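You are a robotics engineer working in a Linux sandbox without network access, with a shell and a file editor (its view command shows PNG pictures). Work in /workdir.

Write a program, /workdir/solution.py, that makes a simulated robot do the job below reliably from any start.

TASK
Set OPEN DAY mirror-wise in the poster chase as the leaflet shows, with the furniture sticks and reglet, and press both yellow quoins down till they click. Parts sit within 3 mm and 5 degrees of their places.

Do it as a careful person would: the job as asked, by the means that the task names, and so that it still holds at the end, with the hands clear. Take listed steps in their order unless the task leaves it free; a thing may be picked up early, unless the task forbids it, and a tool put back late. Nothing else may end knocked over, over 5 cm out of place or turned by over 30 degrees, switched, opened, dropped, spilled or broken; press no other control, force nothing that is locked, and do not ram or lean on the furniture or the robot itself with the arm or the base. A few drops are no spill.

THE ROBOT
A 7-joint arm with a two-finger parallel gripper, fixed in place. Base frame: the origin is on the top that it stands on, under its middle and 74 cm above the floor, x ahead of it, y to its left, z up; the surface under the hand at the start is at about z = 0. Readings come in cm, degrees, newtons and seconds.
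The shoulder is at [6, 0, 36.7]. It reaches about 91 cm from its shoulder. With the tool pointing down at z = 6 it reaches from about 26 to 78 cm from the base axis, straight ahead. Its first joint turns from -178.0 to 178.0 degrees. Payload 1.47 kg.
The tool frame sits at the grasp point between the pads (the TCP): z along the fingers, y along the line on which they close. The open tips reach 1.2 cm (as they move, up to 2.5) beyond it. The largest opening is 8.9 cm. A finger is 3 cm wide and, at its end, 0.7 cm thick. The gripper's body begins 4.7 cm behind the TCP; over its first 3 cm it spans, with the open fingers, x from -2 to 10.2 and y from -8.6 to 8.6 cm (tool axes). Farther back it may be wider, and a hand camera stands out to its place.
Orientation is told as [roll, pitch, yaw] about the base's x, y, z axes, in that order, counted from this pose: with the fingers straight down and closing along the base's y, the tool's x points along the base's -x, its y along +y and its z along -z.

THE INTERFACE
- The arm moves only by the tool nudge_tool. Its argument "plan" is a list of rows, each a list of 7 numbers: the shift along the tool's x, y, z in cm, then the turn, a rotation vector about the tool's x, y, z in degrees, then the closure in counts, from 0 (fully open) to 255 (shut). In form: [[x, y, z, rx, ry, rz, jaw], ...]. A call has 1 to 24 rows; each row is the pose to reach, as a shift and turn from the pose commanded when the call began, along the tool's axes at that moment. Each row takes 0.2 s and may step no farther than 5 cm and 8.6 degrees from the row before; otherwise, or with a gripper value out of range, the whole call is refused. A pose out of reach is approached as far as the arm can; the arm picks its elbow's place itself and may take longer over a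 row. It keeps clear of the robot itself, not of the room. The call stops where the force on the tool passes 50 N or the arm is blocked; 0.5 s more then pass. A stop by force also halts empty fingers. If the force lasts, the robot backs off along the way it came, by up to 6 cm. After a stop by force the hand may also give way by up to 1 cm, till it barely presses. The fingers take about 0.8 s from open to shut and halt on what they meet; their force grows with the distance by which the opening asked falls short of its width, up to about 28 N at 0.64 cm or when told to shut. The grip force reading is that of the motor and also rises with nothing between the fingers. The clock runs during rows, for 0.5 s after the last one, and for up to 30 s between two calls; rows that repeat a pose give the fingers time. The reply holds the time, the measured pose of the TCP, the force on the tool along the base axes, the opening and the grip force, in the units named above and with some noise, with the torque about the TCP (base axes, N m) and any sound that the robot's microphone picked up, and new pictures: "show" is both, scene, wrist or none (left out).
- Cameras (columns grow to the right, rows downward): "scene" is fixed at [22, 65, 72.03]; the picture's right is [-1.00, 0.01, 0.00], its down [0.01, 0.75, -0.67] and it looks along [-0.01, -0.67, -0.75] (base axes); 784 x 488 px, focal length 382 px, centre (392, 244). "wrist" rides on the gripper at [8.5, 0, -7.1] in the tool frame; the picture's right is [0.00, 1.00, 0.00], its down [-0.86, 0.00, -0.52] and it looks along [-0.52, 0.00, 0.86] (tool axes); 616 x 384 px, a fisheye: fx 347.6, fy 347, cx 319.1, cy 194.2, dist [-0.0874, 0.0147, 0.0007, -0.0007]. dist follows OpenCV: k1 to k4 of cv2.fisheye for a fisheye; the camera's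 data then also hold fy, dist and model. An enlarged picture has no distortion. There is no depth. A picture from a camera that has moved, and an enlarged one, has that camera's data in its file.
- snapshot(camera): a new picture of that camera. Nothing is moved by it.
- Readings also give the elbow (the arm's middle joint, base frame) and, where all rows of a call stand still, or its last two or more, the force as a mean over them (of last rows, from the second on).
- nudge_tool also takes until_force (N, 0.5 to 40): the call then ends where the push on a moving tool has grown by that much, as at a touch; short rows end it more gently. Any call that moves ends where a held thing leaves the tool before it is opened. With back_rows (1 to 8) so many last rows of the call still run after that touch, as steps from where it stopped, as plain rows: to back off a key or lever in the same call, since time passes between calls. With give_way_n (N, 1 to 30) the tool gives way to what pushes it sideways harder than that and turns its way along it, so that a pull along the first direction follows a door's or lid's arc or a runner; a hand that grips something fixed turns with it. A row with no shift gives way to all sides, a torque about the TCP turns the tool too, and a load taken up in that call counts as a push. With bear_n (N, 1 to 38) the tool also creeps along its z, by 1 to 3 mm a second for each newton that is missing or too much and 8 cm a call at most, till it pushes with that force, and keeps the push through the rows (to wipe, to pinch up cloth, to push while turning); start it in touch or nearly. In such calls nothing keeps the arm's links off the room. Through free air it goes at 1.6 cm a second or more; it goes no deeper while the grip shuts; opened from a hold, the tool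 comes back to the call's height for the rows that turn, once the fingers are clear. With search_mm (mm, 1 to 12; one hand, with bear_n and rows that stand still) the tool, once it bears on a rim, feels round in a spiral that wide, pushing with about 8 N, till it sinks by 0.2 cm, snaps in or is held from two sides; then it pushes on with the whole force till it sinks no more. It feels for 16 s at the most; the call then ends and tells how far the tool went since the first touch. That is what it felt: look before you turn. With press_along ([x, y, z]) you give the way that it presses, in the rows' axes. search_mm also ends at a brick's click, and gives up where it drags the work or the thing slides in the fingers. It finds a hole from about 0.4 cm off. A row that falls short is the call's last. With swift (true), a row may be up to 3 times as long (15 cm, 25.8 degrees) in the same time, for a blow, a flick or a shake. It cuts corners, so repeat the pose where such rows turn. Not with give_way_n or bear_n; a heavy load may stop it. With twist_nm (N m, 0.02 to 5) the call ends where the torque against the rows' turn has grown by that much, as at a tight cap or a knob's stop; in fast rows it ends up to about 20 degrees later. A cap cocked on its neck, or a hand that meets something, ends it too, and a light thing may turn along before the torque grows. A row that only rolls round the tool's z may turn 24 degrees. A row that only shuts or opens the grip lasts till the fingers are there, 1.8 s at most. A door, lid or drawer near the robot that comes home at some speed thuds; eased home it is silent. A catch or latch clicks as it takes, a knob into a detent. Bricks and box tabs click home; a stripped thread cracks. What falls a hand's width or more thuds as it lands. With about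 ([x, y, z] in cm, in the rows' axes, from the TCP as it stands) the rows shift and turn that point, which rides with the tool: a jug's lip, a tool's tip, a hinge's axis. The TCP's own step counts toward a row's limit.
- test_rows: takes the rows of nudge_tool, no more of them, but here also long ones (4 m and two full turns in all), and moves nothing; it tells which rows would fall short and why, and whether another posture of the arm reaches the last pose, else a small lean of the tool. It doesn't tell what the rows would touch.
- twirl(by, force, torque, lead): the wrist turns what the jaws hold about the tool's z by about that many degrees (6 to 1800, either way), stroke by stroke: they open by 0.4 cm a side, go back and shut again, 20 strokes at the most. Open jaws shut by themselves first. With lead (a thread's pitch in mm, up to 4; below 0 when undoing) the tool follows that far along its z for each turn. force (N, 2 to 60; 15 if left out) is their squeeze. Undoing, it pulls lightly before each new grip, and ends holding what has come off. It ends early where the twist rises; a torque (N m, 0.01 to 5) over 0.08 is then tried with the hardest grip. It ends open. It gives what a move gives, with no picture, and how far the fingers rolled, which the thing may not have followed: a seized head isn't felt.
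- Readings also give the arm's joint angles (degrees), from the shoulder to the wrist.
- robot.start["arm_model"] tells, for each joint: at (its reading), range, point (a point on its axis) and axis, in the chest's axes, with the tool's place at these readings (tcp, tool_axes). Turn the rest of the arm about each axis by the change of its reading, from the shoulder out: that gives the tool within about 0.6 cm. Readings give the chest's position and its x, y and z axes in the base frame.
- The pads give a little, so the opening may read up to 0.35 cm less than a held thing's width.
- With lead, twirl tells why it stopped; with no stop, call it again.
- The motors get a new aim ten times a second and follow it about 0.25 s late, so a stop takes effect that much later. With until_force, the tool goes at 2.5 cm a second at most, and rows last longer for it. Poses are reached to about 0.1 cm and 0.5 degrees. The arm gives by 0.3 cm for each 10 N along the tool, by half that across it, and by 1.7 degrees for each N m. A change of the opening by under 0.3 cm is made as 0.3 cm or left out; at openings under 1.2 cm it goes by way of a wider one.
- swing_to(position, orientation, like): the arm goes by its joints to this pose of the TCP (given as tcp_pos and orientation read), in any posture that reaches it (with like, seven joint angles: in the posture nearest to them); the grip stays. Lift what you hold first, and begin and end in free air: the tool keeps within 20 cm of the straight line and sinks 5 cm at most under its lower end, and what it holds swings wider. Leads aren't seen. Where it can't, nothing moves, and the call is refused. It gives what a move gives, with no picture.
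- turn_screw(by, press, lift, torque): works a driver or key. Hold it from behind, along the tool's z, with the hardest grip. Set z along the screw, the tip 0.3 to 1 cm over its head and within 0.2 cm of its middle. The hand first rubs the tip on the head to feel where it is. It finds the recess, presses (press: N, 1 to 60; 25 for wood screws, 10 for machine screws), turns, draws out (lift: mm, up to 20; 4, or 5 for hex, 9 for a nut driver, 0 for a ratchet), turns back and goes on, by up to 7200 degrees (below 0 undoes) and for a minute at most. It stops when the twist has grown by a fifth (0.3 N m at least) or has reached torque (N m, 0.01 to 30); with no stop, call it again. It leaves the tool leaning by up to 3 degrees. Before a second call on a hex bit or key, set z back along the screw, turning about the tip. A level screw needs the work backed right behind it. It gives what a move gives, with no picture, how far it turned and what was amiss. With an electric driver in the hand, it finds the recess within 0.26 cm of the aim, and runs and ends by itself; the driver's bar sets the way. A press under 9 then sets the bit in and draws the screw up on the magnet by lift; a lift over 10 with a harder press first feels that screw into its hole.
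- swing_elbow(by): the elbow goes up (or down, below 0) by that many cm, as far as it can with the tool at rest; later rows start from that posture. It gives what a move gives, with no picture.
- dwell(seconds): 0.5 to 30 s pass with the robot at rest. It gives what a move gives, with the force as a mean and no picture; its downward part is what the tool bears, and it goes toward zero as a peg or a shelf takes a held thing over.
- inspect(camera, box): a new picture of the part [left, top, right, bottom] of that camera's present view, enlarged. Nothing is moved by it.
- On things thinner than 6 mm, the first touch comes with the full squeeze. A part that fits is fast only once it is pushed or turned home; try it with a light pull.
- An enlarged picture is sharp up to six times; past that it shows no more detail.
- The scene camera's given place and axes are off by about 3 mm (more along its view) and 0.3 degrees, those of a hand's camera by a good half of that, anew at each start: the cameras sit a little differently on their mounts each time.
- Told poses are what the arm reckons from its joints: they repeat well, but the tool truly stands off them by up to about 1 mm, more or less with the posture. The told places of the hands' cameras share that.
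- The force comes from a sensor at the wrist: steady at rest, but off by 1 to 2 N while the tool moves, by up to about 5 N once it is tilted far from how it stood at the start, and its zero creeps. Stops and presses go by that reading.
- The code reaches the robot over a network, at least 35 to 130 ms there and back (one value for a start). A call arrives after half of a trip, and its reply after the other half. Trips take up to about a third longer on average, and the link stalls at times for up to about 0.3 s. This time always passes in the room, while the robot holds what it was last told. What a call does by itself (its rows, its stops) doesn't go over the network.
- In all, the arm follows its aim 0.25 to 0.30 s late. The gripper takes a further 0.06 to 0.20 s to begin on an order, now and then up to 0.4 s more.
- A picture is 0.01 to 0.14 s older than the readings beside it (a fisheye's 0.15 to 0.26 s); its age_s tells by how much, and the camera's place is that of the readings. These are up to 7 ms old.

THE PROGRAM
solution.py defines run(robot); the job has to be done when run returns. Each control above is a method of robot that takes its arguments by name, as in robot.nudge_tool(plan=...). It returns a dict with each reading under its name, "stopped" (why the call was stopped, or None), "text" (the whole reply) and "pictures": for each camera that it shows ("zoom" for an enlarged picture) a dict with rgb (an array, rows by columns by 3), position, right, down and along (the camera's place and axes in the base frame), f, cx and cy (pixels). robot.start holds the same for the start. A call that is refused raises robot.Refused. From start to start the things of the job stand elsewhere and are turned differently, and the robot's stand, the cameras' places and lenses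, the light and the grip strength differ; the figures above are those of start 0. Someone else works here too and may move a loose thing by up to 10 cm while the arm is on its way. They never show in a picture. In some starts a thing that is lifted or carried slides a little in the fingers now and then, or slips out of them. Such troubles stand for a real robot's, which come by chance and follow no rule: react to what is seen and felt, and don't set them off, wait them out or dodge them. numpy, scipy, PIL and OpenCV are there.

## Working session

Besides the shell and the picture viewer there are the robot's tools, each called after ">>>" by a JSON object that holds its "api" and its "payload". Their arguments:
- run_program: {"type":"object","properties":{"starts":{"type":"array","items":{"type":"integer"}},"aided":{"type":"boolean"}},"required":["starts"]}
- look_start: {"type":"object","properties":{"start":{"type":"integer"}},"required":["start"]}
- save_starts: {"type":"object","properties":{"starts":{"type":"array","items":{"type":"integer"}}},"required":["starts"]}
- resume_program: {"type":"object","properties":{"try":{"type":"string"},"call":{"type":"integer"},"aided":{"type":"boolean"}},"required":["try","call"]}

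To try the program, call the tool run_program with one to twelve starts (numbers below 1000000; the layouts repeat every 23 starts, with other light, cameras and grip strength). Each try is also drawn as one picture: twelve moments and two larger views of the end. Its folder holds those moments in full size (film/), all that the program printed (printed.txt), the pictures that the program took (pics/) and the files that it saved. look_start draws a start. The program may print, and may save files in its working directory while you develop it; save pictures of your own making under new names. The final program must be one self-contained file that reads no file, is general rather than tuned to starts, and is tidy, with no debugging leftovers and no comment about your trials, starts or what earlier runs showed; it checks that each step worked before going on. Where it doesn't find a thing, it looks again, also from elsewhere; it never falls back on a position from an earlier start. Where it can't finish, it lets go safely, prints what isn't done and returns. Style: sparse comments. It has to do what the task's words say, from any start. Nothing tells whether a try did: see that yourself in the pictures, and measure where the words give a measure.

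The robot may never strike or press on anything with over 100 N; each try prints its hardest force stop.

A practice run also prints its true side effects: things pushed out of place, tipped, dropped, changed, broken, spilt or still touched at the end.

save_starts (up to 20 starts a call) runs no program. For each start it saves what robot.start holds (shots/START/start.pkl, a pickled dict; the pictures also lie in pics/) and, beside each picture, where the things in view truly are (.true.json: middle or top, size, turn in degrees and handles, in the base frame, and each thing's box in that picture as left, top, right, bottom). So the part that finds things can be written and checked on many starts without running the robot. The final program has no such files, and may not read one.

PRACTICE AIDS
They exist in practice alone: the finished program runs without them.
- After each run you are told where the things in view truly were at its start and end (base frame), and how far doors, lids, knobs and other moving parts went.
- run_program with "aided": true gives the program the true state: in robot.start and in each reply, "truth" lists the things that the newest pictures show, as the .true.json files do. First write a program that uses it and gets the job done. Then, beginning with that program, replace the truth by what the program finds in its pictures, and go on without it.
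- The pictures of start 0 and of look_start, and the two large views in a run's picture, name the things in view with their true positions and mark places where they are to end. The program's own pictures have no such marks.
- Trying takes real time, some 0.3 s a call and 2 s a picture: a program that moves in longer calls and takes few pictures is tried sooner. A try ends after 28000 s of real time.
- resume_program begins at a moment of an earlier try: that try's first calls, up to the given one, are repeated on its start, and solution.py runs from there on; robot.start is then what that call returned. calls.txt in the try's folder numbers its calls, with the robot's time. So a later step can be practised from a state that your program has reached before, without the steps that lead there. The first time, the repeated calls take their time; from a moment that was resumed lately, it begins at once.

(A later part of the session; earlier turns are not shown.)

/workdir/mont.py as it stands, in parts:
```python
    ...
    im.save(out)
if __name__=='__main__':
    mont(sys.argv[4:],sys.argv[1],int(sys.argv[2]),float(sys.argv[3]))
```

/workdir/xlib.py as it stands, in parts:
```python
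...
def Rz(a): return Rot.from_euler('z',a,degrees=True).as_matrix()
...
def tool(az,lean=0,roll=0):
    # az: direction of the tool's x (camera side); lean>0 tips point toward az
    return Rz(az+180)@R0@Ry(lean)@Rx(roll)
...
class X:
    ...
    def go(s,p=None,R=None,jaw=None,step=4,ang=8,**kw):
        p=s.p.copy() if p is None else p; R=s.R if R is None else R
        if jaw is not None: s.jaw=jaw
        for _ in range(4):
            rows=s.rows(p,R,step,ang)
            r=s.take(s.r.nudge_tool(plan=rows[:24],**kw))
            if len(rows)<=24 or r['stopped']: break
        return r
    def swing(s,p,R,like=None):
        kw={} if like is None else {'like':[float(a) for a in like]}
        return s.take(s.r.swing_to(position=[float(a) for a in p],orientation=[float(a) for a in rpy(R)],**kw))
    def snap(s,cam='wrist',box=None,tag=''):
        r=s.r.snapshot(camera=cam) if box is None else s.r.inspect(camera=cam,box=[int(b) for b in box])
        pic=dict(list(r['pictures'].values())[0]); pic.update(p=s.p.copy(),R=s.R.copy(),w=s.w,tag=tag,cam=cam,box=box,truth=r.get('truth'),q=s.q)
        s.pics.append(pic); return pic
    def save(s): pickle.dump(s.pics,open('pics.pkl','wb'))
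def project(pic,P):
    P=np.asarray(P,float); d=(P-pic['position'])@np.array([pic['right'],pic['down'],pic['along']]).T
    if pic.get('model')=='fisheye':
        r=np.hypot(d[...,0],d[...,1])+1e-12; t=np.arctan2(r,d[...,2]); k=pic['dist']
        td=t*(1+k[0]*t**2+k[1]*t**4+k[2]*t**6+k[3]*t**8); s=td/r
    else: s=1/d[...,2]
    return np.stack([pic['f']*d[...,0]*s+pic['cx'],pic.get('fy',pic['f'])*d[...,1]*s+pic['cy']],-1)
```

```bash
cd /workdir; D=runs/006_start7; cut -c1-230 $D/printed.txt | head -42; cat > meas.py <<'E'
from xlib import *
from PIL import Image
def rect(pic,O,U,V,ur,vr,res,grid=1.0):
    u=np.arange(ur[0],ur[1],res); v=np.arange(vr[0],vr[1],res)
    P=np.array(O)+u[None,:,None]*np.array(U)+v[:,None,None]*np.array(V)
    q=(project(pic,P)-.5).astype(np.float32)
    im=cv2.remap(pic['rgb'],q[...,0],q[...,1],cv2.INTER_LINEAR)
    if grid:
        ov=im.copy()
        for g in np.arange(np.ceil(ur[0]/grid)*grid,ur[1],grid):
            c=int(round((g-ur[0])/res)); cv2.line(ov,(c,0),(c,len(v)),(0,255,255),1); cv2.putText(im,'%g'%g,(c+1,10),0,.35,(0,255,0))
        for g in np.arange(np.ceil(vr[0]/grid)*grid,vr[1],grid):
            c=int(round((g-vr[0])/res)); cv2.line(ov,(0,c),(len(u),c),(0,255,255),1); cv2.putText(im,'%g'%g,(1,c-1),0,.35,(0,255,0))
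        im=cv2.addWeighted(im,.75,ov,.25,0)
    return im
def tile(ims,out,cols):
    w=max(i.shape[1] for i in ims);h=max(i.shape[0] for i in ims);rows=-(-len(ims)//cols)
    A=np.zeros((h*rows,w*cols,3),np.uint8)
    for k,i in enumerate(ims): A[h*(k//cols):h*(k//cols)+i.shape[0],w*(k%cols):w*(k%cols)+i.shape[1]]=i if i.ndim==3 else i[...,None]
    Image.fromarray(A).save(out)
E
python3 -c "
from meas import *
P=pickle.load(open('runs/006_start7/pics.pkl','rb'))
print([(i,p['tag']) for i,p in enumerate(P)])
ims=[]
for p in P:
    if p['tag'] in('finger','hand'):
        R=p['R']; d=p['p']-p['position']; U=R[:,1] if abs(d@R[:,0])>abs(d@R[:,1]) else R[:,0]
        im=rect(p,p['p'],U,R[:,2],(-6,6),(-6,3.5),.03) if p['tag']=='finger' else rect(p,p['p'],U,R[:,2],(-15,15),(-20,3.5),.075,2)
        ims.append((255*(im/255.)**.55).astype(np.uint8))
tile(ims,'my/a.png',4)
"
```

```text
it found no way there; nothing moved
it found no way there; nothing moved
it found no way there; nothing moved
[5.5, -55.9, -5.6, 164.2, -8.6, 36.9, 5.9]
[-20.0, -54.7, -16.7, 162.8, -19.2, 36.3, 7.7]
[-22.6, -61.2, -42.0, 156.0, -52.6, 48.1, 28.8]
[-25.3, -80.0, -53.0, 148.6, -75.7, 72.4, 41.6]
a [32.3, 21.0, 5.8, 153.6, 5.7, -26.1, -5.3] None
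y [20.6, 26.7, 3.9, 141.0, 6.8, -19.0, -6.1] None
b [1.7, 23.7, 6.1, 147.7, 6.5, -22.9, -6.4] None
n [-6.5, 19.9, 5.0, 156.4, 3.3, -27.8, -3.5] None
e [18.6, 33.9, 2.3, 125.1, 11.0, -10.1, -9.9] None
o [8.1, 40.4, 0.4, 111.8, 10.6, -3.6, -9.8] None
v [21.2, 45.4, -1.5, 102.1, 8.9, 1.3, -6.9] None
p [18.8, 61.5, -3.5, 70.6, 7.8, 16.7, -5.2] None
d [8.3, 54.4, -4.7, 84.2, 13.6, 10.3, -9.9] None
thin reglet [-4.6, 11.1, -0.8, 177.4, -0.5, -39.8, 0.1]
short furniture stick [8.0, -13.8, 47.4, 167.9, 22.2, 28.5, -15.0]
long quoin [72.0, -1.8, 7.6, 159.9, 0.6, 26.9, -0.7]
0 0 26 0.09 every row is in reach
0 0 23 0.18 every row is in reach
0 0 20 0.2 every row is in reach
0 0 17 0.2 would fall short: row 1 (row 1: the arm would meet the robot's body; short by 3.9 cm and 0.0 degrees; no clear posture reaches the last pose from here; it does with the tool turned by [-21.0, 21.0, 0.0] degrees about th
0 90 26 0.09 every row is in reach
0 90 23 0.25 every row is in reach
0 90 20 0.27 would fall short: row 1 (row 1: the arm would meet the robot's body; short by 3.8 cm and 12.0 degrees; no clear posture reaches the last pose from here; it does with the tool turned by [0.0, 30.0, 0.0] degrees about t
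0 90 17 0.25 would fall short: row 1 (row 1: the arm would meet the robot's body; short by 6.7 cm and 20.0 degrees; no clear posture reaches the last pose from here)
-15 0 26 0.09 every row is in reach
-15 0 23 0.08 every row is in reach
-15 0 20 0.08 every row is in reach
-15 0 17 0.21 would fall short: row 1 (row 1: the arm would meet the robot's body; short by 1.8 cm and 1.0 degrees; no clear posture reaches the last pose from here; it does with the tool turned by [-10.0, 11.0, 3.0] degrees about
-15 90 26 0.1 every row is in reach
-15 90 23 0.09 every row is in reach
-15 90 20 0.27 would fall short: row 1 (row 1: the arm would meet the robot's body; short by 2.8 cm and 9.0 degrees; no clear posture reaches the last pose from here; it does with the tool turned by [0.0, 29.0, -8.0] degrees about
-15 90 17 0.27 would fall short: row 1 (row 1: the arm would meet the robot's body; short by 5.8 cm and 19.0 degrees; no clear posture reaches the last pose from here)
-30 0 26 0.09 every row is in reach
-30 0 23 0.09 every row is in reach
-30 0 20 0.08 every row is in reach
-30 0 17 0.1 every row is in reach
-30 90 26 0.09 every row is in reach
-30 90 23 0.09 every row is in reach
-30 90 20 0.28 would fall short: row 1 (row 1: the arm would meet the robot's body; short by 2.9 cm and 11.0 degrees; no clear posture reaches the last pose from here; it does with the tool turned by [0.0, 26.0, -15.0] degrees abo
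[(0, 'survey'), (1, 'survey'), (2, 'survey'), (3, 'survey'), (4, 'leaf'), (5, 'leaf'), (6, 'a'), (7, 'aside'), (8, 'y'), (9, 'yside'), (10, 'b'), (11, 'n'), (12, 'e'), (13, 'o'), (14, 'v'), (15, 'p'), (16, 'd'), (17, 'thin reglet'), (18, 'thin reglet'), (19, 'short furniture stick'), (20, 'short furniture stick'), (21, 'long quoin'), (22, 'long quoin'), (23, 'plate')]Traceback (most recent call last):
  File "<string>", line 11, in <module>
    tile(ims,'my/a.png',4)
    ~~~~^^^^^^^^^^^^^^^^^^
  File "/workdir/meas.py", line 17, in tile
    w=max(i.shape[1] for i in ims);h=max(i.shape[0] for i in ims);rows=-(-len(ims)//cols)
ValueError: max() iterable argument is empty
```

View /workdir/my/a.png

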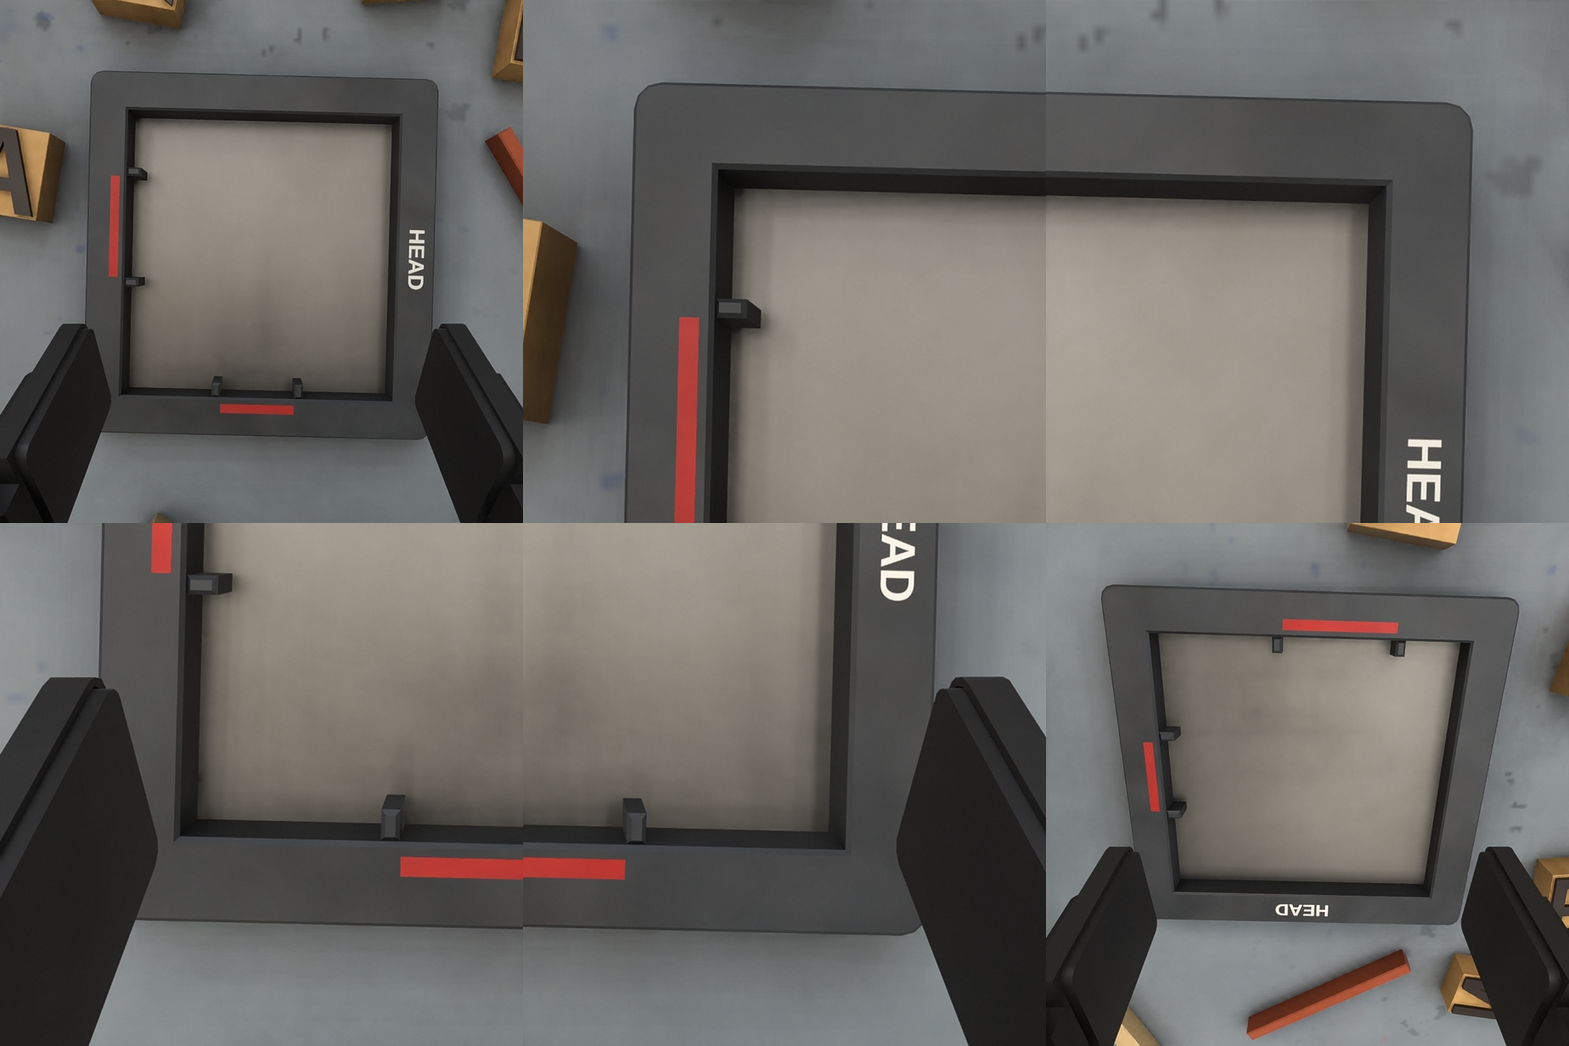

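```bash
cd /workdir; python3 -c "
from meas import *
P=pickle.load(open('runs/006_start7/pics.pkl','rb'))
tile([cv2.resize(P[i]['rgb'],None,fx=.8,fy=.8,interpolation=cv2.INTER_AREA)[:330] for i in (0,1,2,4,23,19)]+[cv2.resize(P[i]['rgb'][100:510],None,fx=.8,fy=.8,interpolation=cv2.INTER_AREA) for i in (7,13,22,18,20,11)],'my/b.png',3)
"
cat xlib.py - > solution.py <<'E'
def run(robot):
    x=X(robot); sc=robot.start['pictures']['scene']
    x.go([43,0,38]); x.swing([40,14,35],tool(20),[20,0,0,120,0,60,0])
    p=np.array([56,25,40.]); d=p-sc['position']; d/=np.linalg.norm(d)
    z=np.array([.3,0,-1.]); z-=d*(z@d); z/=np.linalg.norm(z)
    Ra=np.array([-d,np.cross(z,-d),z]).T
    for a,jaws in ((90,(0,205)),(0,(0,205)),(90,()),(180,(0,110,205,255))):
        r=x.go(p,Ra@Rz(a)); print(r['stopped'],x.q)
        for j in jaws:
            x.go(jaw=j); x.go(jaw=j)
            c=project(sc,x.p-z*1); x.snap('scene',[c[0]-65,c[1]-45,c[0]+65,c[1]+45],tag='finger')
            if j in(0,205) and a!=0: c=project(sc,x.p-z*9); x.snap('scene',[c[0]-150,c[1]-110,c[0]+150,c[1]+110],tag='hand')
    x.save()
E
```

```text
(no output)
```

>>> {"api": "run_program", "payload": {"starts": [7]}}

```text
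start 7: the program ran to its end; ended at 36 s after 34 calls; force stops 0; side effects: none; picture: runs/007_start7/film.png
truly, at the start (base frame, cm): poster chase middle [40.5, 14.5, 1.0], turned 179.0 degrees; letter o block middle [74.0, 8.2, 1.2], turned 143.0 degrees; letter p block middle [84.5, 22.7, 1.2], turned 172.0 degrees; letter e block middle [65.5, 20.5, 1.2], turned -28.0 degrees; letter n block middle [53.8, -2.0, 1.2], turned 80.0 degrees; letter d block middle [84.1, 4.9, 1.2], turned -141.0 degrees; letter a block middle [45.4, 29.4, 1.2], turned -99.0 degrees; letter y block middle [57.2, 21.6, 1.2], turned 170.0 degrees; short furniture stick middle [19.9, 16.0, 0.8], turned -127.0 degrees; short furniture stick middle [25.8, -5.1, 0.8], turned -65.0 degrees; thin reglet middle [42.1, -3.2, 0.8], turned -149.0 degrees; long furniture stick middle [19.4, -0.9, 0.8], turned 88.0 degrees; long quoin middle [10.7, 25.3, 0.6], turned -74.0 degrees; short quoin middle [26.5, 30.9, 0.6], turned -42.0 degrees; leaflet middle [41.0, -23.4, 13.3], turned 180.0 degrees; letter b block middle [58.0, 5.9, 1.2], turned -176.0 degrees
truly, at the end (base frame, cm): poster chase middle [40.5, 14.5, 1.0], turned 179.0 degrees; letter o block middle [74.0, 8.2, 1.2], turned 143.0 degrees; letter p block middle [84.5, 22.7, 1.2], turned 172.0 degrees; letter e block middle [65.5, 20.5, 1.2], turned -28.0 degrees; letter n block middle [53.8, -2.0, 1.2], turned 80.0 degrees; letter d block middle [84.1, 4.9, 1.2], turned -141.0 degrees; letter a block middle [45.4, 29.4, 1.2], turned -99.0 degrees; letter y block middle [57.2, 21.6, 1.2], turned 170.0 degrees; short furniture stick middle [19.9, 16.0, 0.8], turned -127.0 degrees; short furniture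 stick middle [25.8, -5.1, 0.8], turned -65.0 degrees; thin reglet middle [42.1, -3.2, 0.8], turned -149.0 degrees; long furniture stick middle [19.4, -0.9, 0.8], turned 88.0 degrees; long quoin middle [10.7, 25.3, 0.6], turned -74.0 degrees; short quoin middle [26.5, 30.9, 0.6], turned -42.0 degrees; letter v block middle [74.4, 23.5, 1.2], turned -178.0 degrees; letter b block middle [58.0, 5.9, 1.2], turned -176.0 degrees
None [22.1, 2.9, -7.7, 111.8, 46.7, 55.7, -24.6]
None [19.9, 2.5, -5.6, 112.3, 47.2, 55.8, -115.0]
None [20.4, 2.4, -5.9, 112.3, 46.8, 55.2, -24.2]
None [20.7, 2.4, -6.4, 112.4, 47.3, 55.5, 65.2]
```

View /workdir/my/b.png

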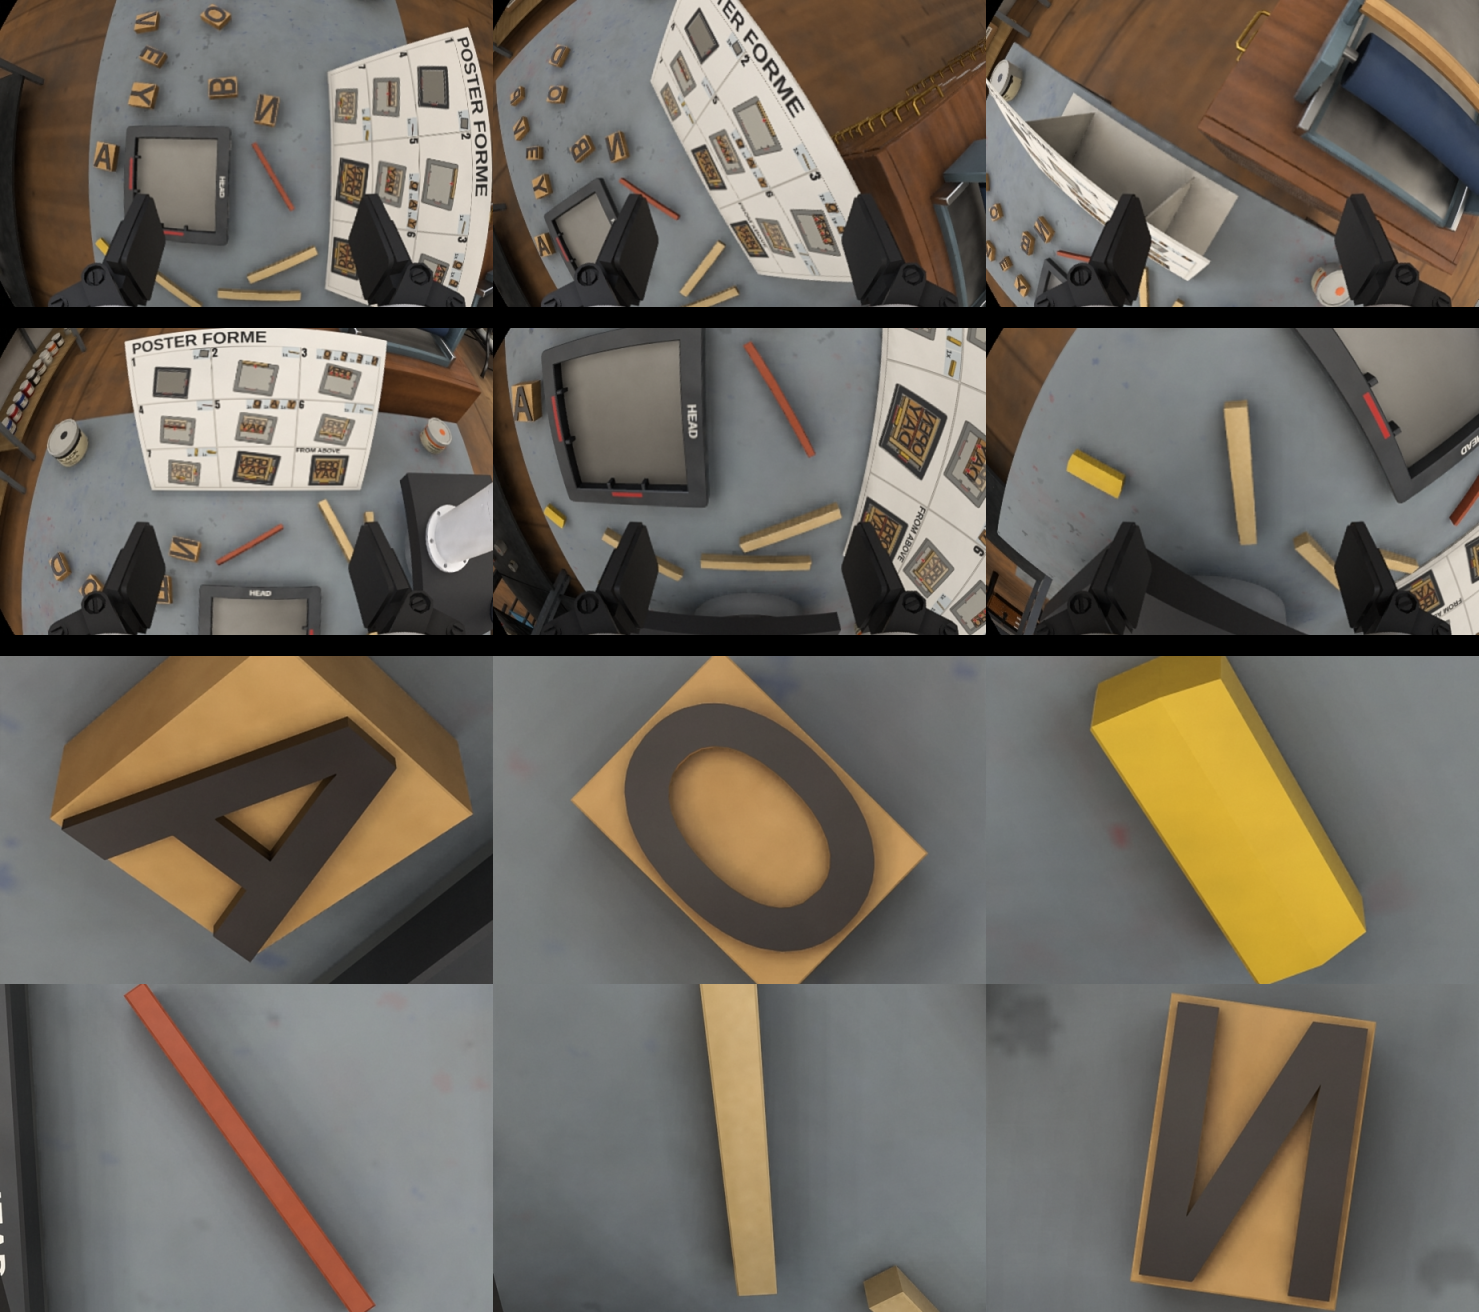

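View /workdir/my/a.png

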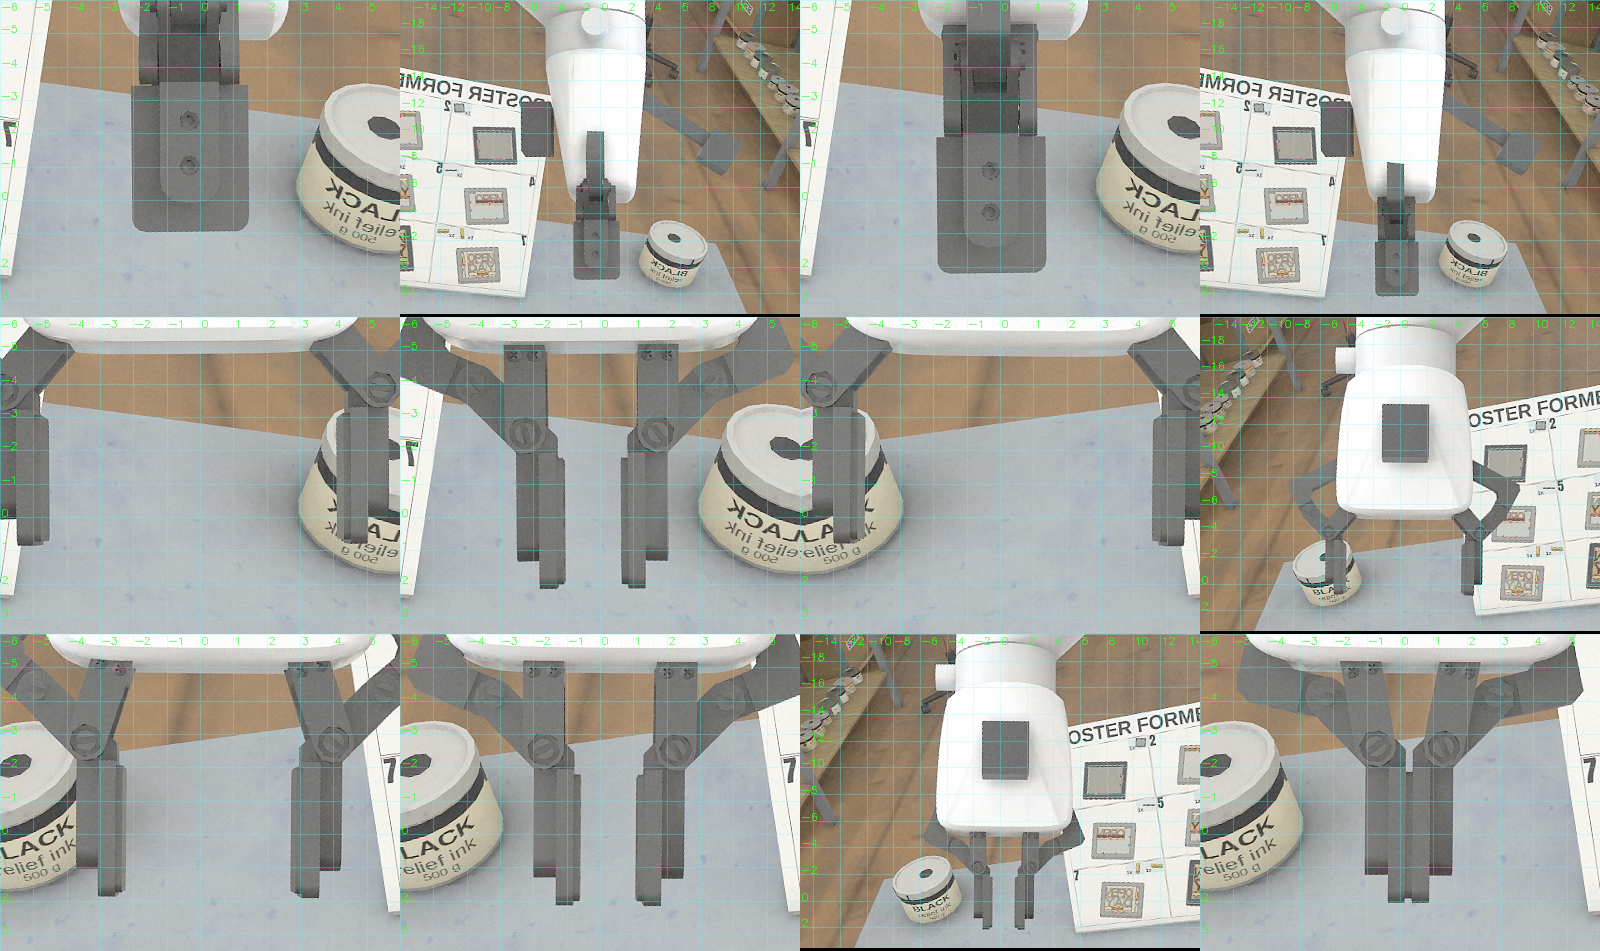

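View /workdir/my/b.png

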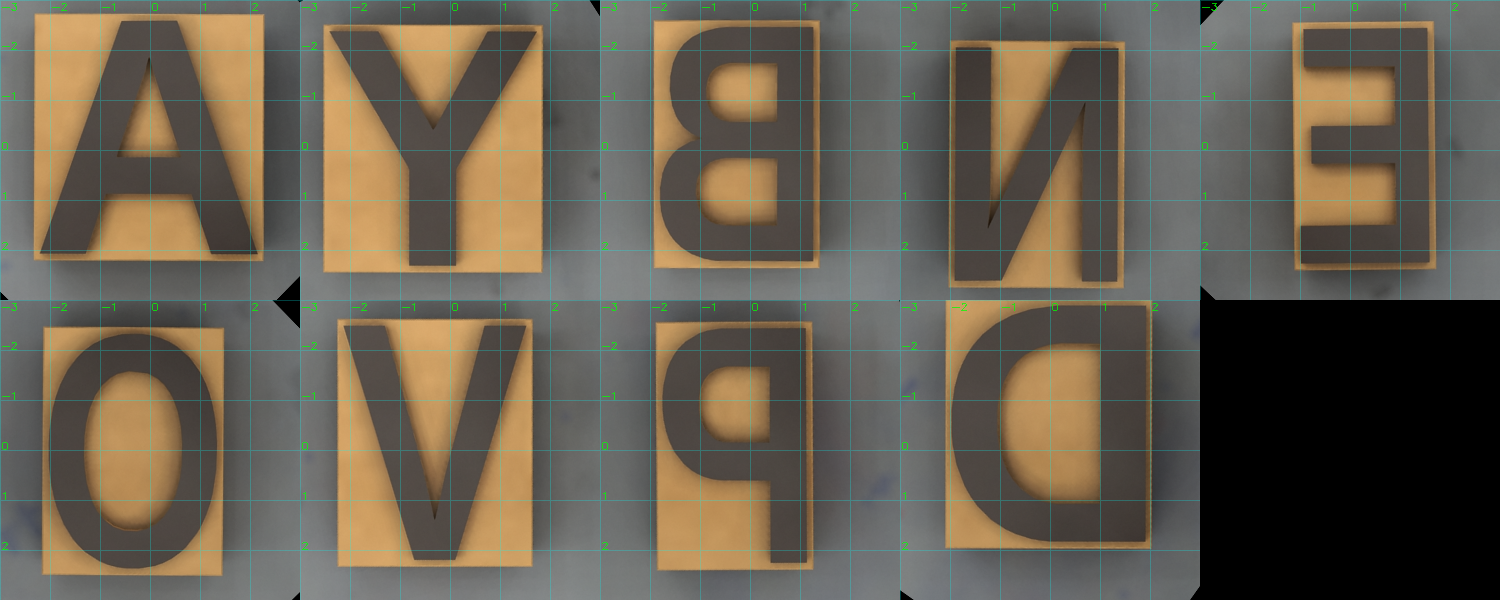

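```bash
cd /workdir
python3 -c "
from meas import *
P=pickle.load(open('runs/005_start7/pics.pkl','rb'))
print([(i,p['tag']) for i,p in enumerate(P)])
R=Rz(179)
ims=[rect(P[1],[40.5,14.5,2],R[:,0],-R[:,1],(-11.5,11.5),(-11.5,11.5),.025)]
tile(ims,'my/a.png',1)
"
```

```text
[(0, 'chase'), (1, 'chase'), (2, 'chase'), (3, 'chase'), (4, 'chase'), (5, 'chase'), (6, 'chase'), (7, 'chase'), (8, 'chase'), (9, 'chase'), (10, 'sq'), (11, 'sq'), (12, 'sq'), (13, 'sq'), (14, 'sq'), (15, 'sq'), (16, 'sq'), (17, 'sq'), (18, 'sq'), (19, 'sq'), (20, 'finger'), (21, 'finger'), (22, 'finger'), (23, 'finger'), (24, 'finger'), (25, 'finger')]
```

View /workdir/my/a.png

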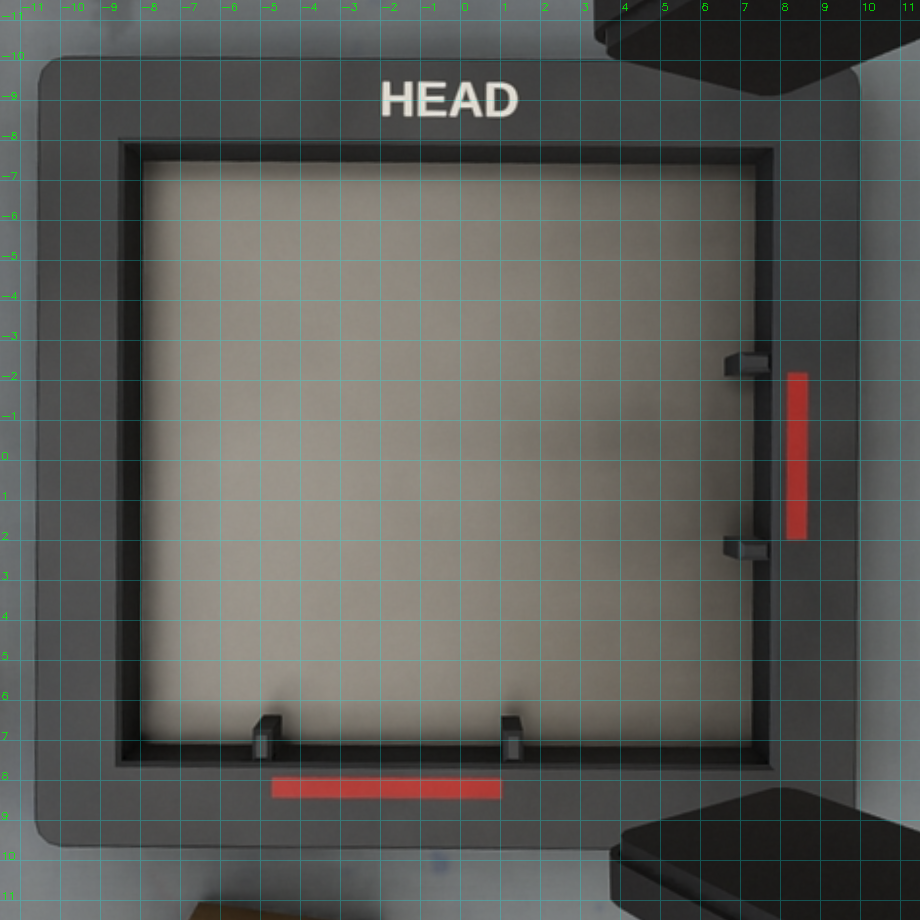

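```bash
cd /workdir; mkdir -p src; cat > m2.py <<'E'
from meas import *
from scipy.optimize import least_squares
from scipy.ndimage import map_coordinates, gaussian_filter1d
P=pickle.load(open('runs/005_start7/pics.pkl','rb'))
def corr(pic,c):
    q=dict(pic); A=np.array([pic['right'],pic['down'],pic['along']]).T
    q['position']=pic['position']+A@c[:3]; A=A@Rot.from_rotvec(c[3:6],degrees=True).as_matrix()
    q['right'],q['down'],q['along']=A.T
    q['f']=pic['f']*(1+c[6]); q['fy']=pic.get('fy',pic['f'])*(1+c[6]); q['cx']=pic['cx']+c[7]; q['cy']=pic['cy']+c[7]
    return q
def feat(pic,k):
    a=pic['rgb'].astype(np.float32)
    return a.mean(2) if k=='l' else a[...,0]-a[...,2]
def edge(pic,X,Nw,k,pol,reach,minc=4):
    q=project(pic,X); t=project(pic,X+1e-3*np.gradient(X,axis=0))-q; t/=np.linalg.norm(t,axis=1)[:,None]
    n=np.stack([-t[:,1],t[:,0]],1); d=project(pic,X+1e-2*np.array(Nw))-q; n*=np.sign((n*d).sum(1))[:,None]
    r=max(2.5,reach*pic['f']/np.linalg.norm(X.mean(0)-pic['position'])); s=np.arange(-r-2,r+2,.25)
    pr=0
    for o in(-2,-1,0,1,2):
        S=q[:,None]+n[:,None]*s[None,:,None]+t[:,None]*o-.5
        pr=pr+map_coordinates(feat(pic,k),[S[...,1],S[...,0]],order=1,mode='nearest')/5
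    g=gaussian_filter1d(pr,3,axis=1,order=1)*4*pol; i=g[:,8:-8].argmax(1)+8; j=np.arange(len(i))
    a,b,c=g[j,i-1],g[j,i],g[j,i+1]; off=s[i]+.25*.5*(a-c)/(a-2*b+c-1e-9)
    h,w=pic['rgb'].shape[:2]
    ok=(b>minc)&(b>=a)&(b>=c)&(q.min(1)>8)&(q[:,0]<w-8)&(q[:,1]<h-8)
    return q+n*off[:,None],n,ok
if __name__=='__main__':
  names='x y yaw fl fr ft fb zf a0 a1 a2 a3 b0 b1 b2 b3 zr ow oh'.split()
  g0=np.array([40.5,14.5,178.7,-8.25,8.25,7.85,-7.85,.4,-4.5,1.4,-8.75,-8.25,8.65,9.15,-2.15,2.15,2.0,10.45,10.05])
  def lines(g):
    x,y,yaw,fl,fr,ft,fb,zf,a0,a1,a2,a3,b0,b1,b2,b3,zr,ow,oh=g; L=[]
    def rc(u0,u1,v0,v1,z,k,pol,n,m):
        s=np.linspace(m,1-m,n)[:,None]
        for A,B,N in(((u0,v0),(u0,v1),(-1,0)),((u1,v0),(u1,v1),(1,0)),((u0,v0),(u1,v0),(0,-1)),((u0,v1),(u1,v1),(0,1))):
            X=np.c_[np.array(A)*(1-s)+np.array(B)*s,np.full(n,z)]
            L.append((X@Rz(yaw).T+[x,y,0],Rz(yaw)@[*N,0],k,pol))
    rc(fl,fr,fb,ft,zf,'l',-1,30,.05); rc(a0,a1,a2,a3,zr,'w',-1,8,.25); rc(b0,b1,b2,b3,zr,'w',-1,8,.25); rc(-ow,ow,-oh,oh,1.95,'l',1,30,.08)
    return L
  c=np.array([0,.4,-.4,0,0,0,0,0.]);g=g0.copy(); V=[P[i] for i in(1,2,3,4,5,7,9)]
  for reach in(.45,.2,.1,.06,.06):
    M=[[edge(corr(p,c),*l,reach) for l in lines(g)] for p in V]
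    def res(z,sep=False):
        out=[]
        for p,m in zip(V,M):
            pc=corr(p,z[:8])
            out.append([(((project(pc,l[0])-q)*n).sum(1)*24/p['f'])[ok] for l,(q,n,ok) in zip(lines(z[8:]),m)])
        if sep: return out
        return np.concatenate([a for o in out for a in o]+[z[3:6]*.01,[(z[8+16]-2.01)*3]])
    s=least_squares(res,np.r_[c,g],loss='soft_l1',f_scale=.01,x_scale='jac'); c,g=s.x[:8],s.x[8:]
    print(reach,np.round(c,3),np.median(abs(s.fun)))
  print(dict(zip(names,np.round(g,3).tolist())))
  for o in res(s.x,True): print([int(round(np.median(a)*1000)) if len(a) else '-' for a in o])
  np.save('my/cal7.npy',c)
E
python3 m2.py
```

```text
0.45 [-1.580e-01  2.100e-01 -8.722e+00 -3.570e-01  3.300e-02 -7.750e-01
  5.000e-03  3.410e-01] 0.006787874709301963
0.2 [-1.550e-01  2.110e-01 -8.529e+00 -3.550e-01  2.900e-02 -7.590e-01
  5.000e-03  3.410e-01] 0.006725562974080121
0.1 [-1.540e-01  2.120e-01 -8.513e+00 -3.540e-01  2.700e-02 -7.510e-01
  5.000e-03  3.400e-01] 0.006747673732159376
0.06 [-1.540e-01  2.120e-01 -8.513e+00 -3.540e-01  2.700e-02 -7.510e-01
  5.000e-03  3.400e-01] 0.0067415417257957536
0.06 [-1.540e-01  2.120e-01 -8.513e+00 -3.540e-01  2.700e-02 -7.510e-01
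  5.000e-03  3.400e-01] 0.006741526360163992
{'x': 40.488, 'y': 14.454, 'yaw': 179.421, 'fl': -10.899, 'fr': 10.899, 'ft': 10.362, 'fb': -10.368, 'zf': 0.11, 'a0': -5.845, 'a1': 1.867, 'a2': -11.574, 'a3': -10.889, 'b0': 11.4, 'b1': 12.09, 'b2': -2.821, 'b3': 2.795, 'zr': 2.098, 'ow': 13.869, 'oh': 13.347}
[-3, -5, -17, -7, -6, -3, -8, 5, 2, -4, -13, 9, -4, -8, -10, 3]
[9, '-', -9, '-', 10, '-', 1, 3, '-', '-', '-', '-', 15, '-', 8, '-']
[-7, '-', '-', -8, '-', '-', '-', '-', '-', '-', '-', '-', -4, '-', '-', 9]
['-', 2, -23, '-', '-', 1, '-', '-', 1, 2, -4, '-', '-', 5, -10, '-']
['-', -4, '-', -4, '-', '-', '-', '-', 1, 1, '-', 16, '-', -4, '-', 12]
[0, 10, 17, 9, -24, 21, 12, -8, -11, 8, 4, -9, 1, 12, 1, 0]
[3, 0, 19, 4, 24, -39, -8, 1, 6, -6, 28, -28, -1, 1, 7, -10]
```

```bash
cd /workdir; cat xlib.py - > solution.py <<'E'
def run(robot):
    x=X(robot)
    x.go([43,0,38]); x.swing([40,14,35],tool(20),[20,0,0,120,0,60,0])
    def view(t,az,dist,lean=31.3):
        R=tool(az,lean); al=R@np.array([-.5195,0,.8545]); c=np.array(t)-al*dist
        return c-R@np.array([8.5,0,-7.1]),R
    C=np.array([40.49,14.46,0]); yaw=179.4
    W=lambda u,v,z: C+Rz(yaw)@[u,v,z]
    for az,dist,lean,u,v in ((0,40,0,0,0),(0,22,0,-2,0),(90,22,0,0,-2),(90,34,20,5,0),(150,24,0,0,0),(60,16,0,2,-5),(-20,14,0,7,0),(-90,22,0,0,2),(-90,32,25,-5,0),(0,26,31,2,0)):
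        x.go(*view(W(u,v,2),az,dist,lean)); robot.dwell(seconds=.5); x.snap(tag='wide'); x.snap(box=[120,5,520,345],tag='chase')
    x.snap(box=[130,230,230,330],tag='tip');x.snap(box=[410,230,510,330],tag='tip')
    for j in (110,205,255):
        x.go(jaw=j); robot.dwell(seconds=.5); x.snap(box=[210,190,430,330],tag='tip')
    def probe(name,a,b,az,F=3):
        R=tool(az+yaw-180)
        x.go(W(a[0],a[1],6),R); x.go(W(*a),R,step=1); e=x.p-W(*a); x.go(W(*a),R); e2=x.p-W(*a)
        r=x.go(W(*b),R,step=.1,until_force=F)
        l=Rz(yaw).T@(x.p-C)
        print(name,np.round(l,2),'F',r['wrist_force'],'ori',r['orientation'],bool(r['stopped']),np.round(e,2),np.round(e2,2))
        x.go(W(*a),R); x.go(W(a[0],a[1],6),R)
    probe('table',(0,13,3.2),(0,13,2),0)
    probe('floor',(0,0,3.6),(0,0,2.4),0)
    probe('top',(0,9,5),(0,9,4),0)
    probe('lug',(7.3,2.4,5),(7.3,2.4,3.5),90)
    probe('xl',(-6,3,3.5),(-7.4,3,3.5),0); probe('xr',(6,5,3.5),(7.4,5,3.5),0)
    probe('yt',(3,5.6,3.5),(3,7,3.5),90); probe('yb',(4.5,-5.6,3.5),(4.5,-7,3.5),90)
    for z in(4.25,4.0,3.75,3.5,3.1): probe('thick',(0,5.9,z),(0,7.6,z),0)
    R=tool(yaw-180); x.go(W(-6,0,6),R);x.go(W(-6,0,3.5),R)
    for F in(5,10,15):
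        r=x.go(W(-7.4,0,3.5),R,step=.1,until_force=F); print(F,np.round(Rz(yaw).T@(x.p-C),2),r['wrist_force'],r['stopped'])
        if not r['stopped']: break
    x.go(W(-6,0,3.5),R);x.go(W(-6,0,12),R)
    x.save()
E
```

```text
(no output)
```

>>> {"api": "run_program", "payload": {"starts": [7]}}

```text
start 7: the program ran to its end; ended at 175 s after 138 calls; force stops 0; side effects: none; picture: runs/008_start7/film.png
truly, at the start (base frame, cm): poster chase middle [40.5, 14.5, 1.0], turned 179.0 degrees; letter o block middle [74.0, 8.2, 1.2], turned 143.0 degrees; letter p block middle [84.5, 22.7, 1.2], turned 172.0 degrees; letter e block middle [65.5, 20.5, 1.2], turned -28.0 degrees; letter n block middle [53.8, -2.0, 1.2], turned 80.0 degrees; letter d block middle [84.1, 4.9, 1.2], turned -141.0 degrees; letter a block middle [45.4, 29.4, 1.2], turned -99.0 degrees; letter y block middle [57.2, 21.6, 1.2], turned 170.0 degrees; short furniture stick middle [19.9, 16.0, 0.8], turned -127.0 degrees; short furniture stick middle [25.8, -5.1, 0.8], turned -65.0 degrees; thin reglet middle [42.1, -3.2, 0.8], turned -149.0 degrees; long furniture stick middle [19.4, -0.9, 0.8], turned 88.0 degrees; long quoin middle [10.7, 25.3, 0.6], turned -74.0 degrees; short quoin middle [26.5, 30.9, 0.6], turned -42.0 degrees; leaflet middle [41.0, -23.4, 13.3], turned 180.0 degrees; letter b block middle [58.0, 5.9, 1.2], turned -176.0 degrees
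truly, at the end (base frame, cm): poster chase middle [40.5, 14.5, 1.0], turned 179.0 degrees; letter o block middle [74.0, 8.2, 1.2], turned 143.0 degrees; letter p block middle [84.5, 22.7, 1.2], turned 172.0 degrees; letter e block middle [65.5, 20.5, 1.2], turned -28.0 degrees; letter n block middle [53.8, -2.0, 1.2], turned 80.0 degrees; letter d block middle [84.1, 4.9, 1.2], turned -141.0 degrees; letter a block middle [45.4, 29.4, 1.2], turned -99.0 degrees; letter y block middle [57.2, 21.6, 1.2], turned 170.0 degrees; short furniture stick middle [19.9, 16.0, 0.8], turned -127.0 degrees; short furniture stick middle [25.8, -5.1, 0.8], turned -65.0 degrees; thin reglet middle [42.1, -3.2, 0.8], turned -149.0 degrees; long furniture stick middle [19.4, -0.9, 0.8], turned 88.0 degrees; long quoin middle [10.7, 25.3, 0.6], turned -74.0 degrees; short quoin middle [26.5, 30.9, 0.6], turned -42.0 degrees; letter b block middle [58.0, 5.9, 1.2], turned -176.0 degrees; letter v block middle [74.4, 23.5, 1.2], turned -178.0 degrees
table [-0.04 12.97  2.45] F [0.2, 0.2, -0.1] ori [0.2, -0.1, 179.3] True [ 0.05 -0.05 -0.03] [-0.09  0.02  0.08]
floor [ 0.07 -0.01  2.85] F [-0.1, -0.1, 0.6] ori [0.2, -0.3, 179.4] True [ 0.02 -0.06  0.  ] [-0.03  0.03 -0.02]
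top [-0.03  9.02  4.43] F [-0.1, 0.2, -0.2] ori [0.0, 0.1, 179.5] True [-0.02  0.05  0.  ] [ 0.07 -0.08  0.02]
lug [7.27 2.44 4.34] F [0.0, 0.0, 0.1] ori [-0.2, 0.0, -90.6] True [-0.01  0.03 -0.02] [-0.03  0.01 -0.02]
xl [-6.72  2.93  3.51] F [-1.2, 0.4, 0.0] ori [0.3, 0.1, 179.2] True [ 0.01 -0.09  0.06] [-0.01  0.03 -0.05]
xr [6.77 5.03 3.53] F [0.2, 0.3, 0.3] ori [-0.2, 0.0, 179.6] True [ 0.1   0.05 -0.03] [-0.02 -0.01  0.01]
yt [2.93 6.25 3.54] F [-0.1, 1.0, -0.4] ori [0.0, -0.1, -90.8] True [-0.06 -0.1  -0.05] [0.06 0.06 0.09]
yb [ 4.47 -6.43  3.47] F [-0.1, -1.0, -0.3] ori [-0.1, -0.1, -90.8] True [-0.1   0.08  0.04] [-0.02 -0.05 -0.01]
thick [-0.02  7.35  4.34] F [-0.5, 0.2, 0.2] ori [-0.1, -0.2, 179.2] True [-0.06 -0.03 -0.02] [ 0.04 -0.   -0.04]
thick [0.02 7.13 3.97] F [-0.1, 0.2, 0.0] ori [-0.1, -0.1, 179.7] True [0.05 0.01 0.08] [ 0.02 -0.02 -0.04]
thick [-0.04  7.14  3.72] F [-0.2, 0.7, -0.1] ori [-0.1, 0.3, 179.3] True [ 0.05 -0.    0.02] [-0.05 -0.02  0.03]
thick [-0.03  6.52  3.52] F [-0.5, 0.3, -0.1] ori [-0.2, 0.0, 179.4] True [-0.01 -0.06 -0.07] [-0.01 -0.    0.03]
thick [-0.04  6.49  3.05] F [-0.5, 0.3, 0.2] ori [0.3, 0.0, 179.4] True [-0.02 -0.03 -0.02] [-0.02  0.01 -0.03]
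5 [-6.76 -0.01  3.45] [-1.4, 0.3, -0.4] stopped in row 14: the force on the tool changed by as much as was asked; the commanded pose now lies on the row's line, as far along as the tool got
10 [-6.77 -0.    3.49] [-2.4, 0.0, -0.2] stopped in row 7: the force on the tool changed by as much as was asked; the commanded pose now lies on the row's line, as far along as the tool got
15 [-6.78  0.02  3.48] [-11.3, -0.2, 5.9] None
```

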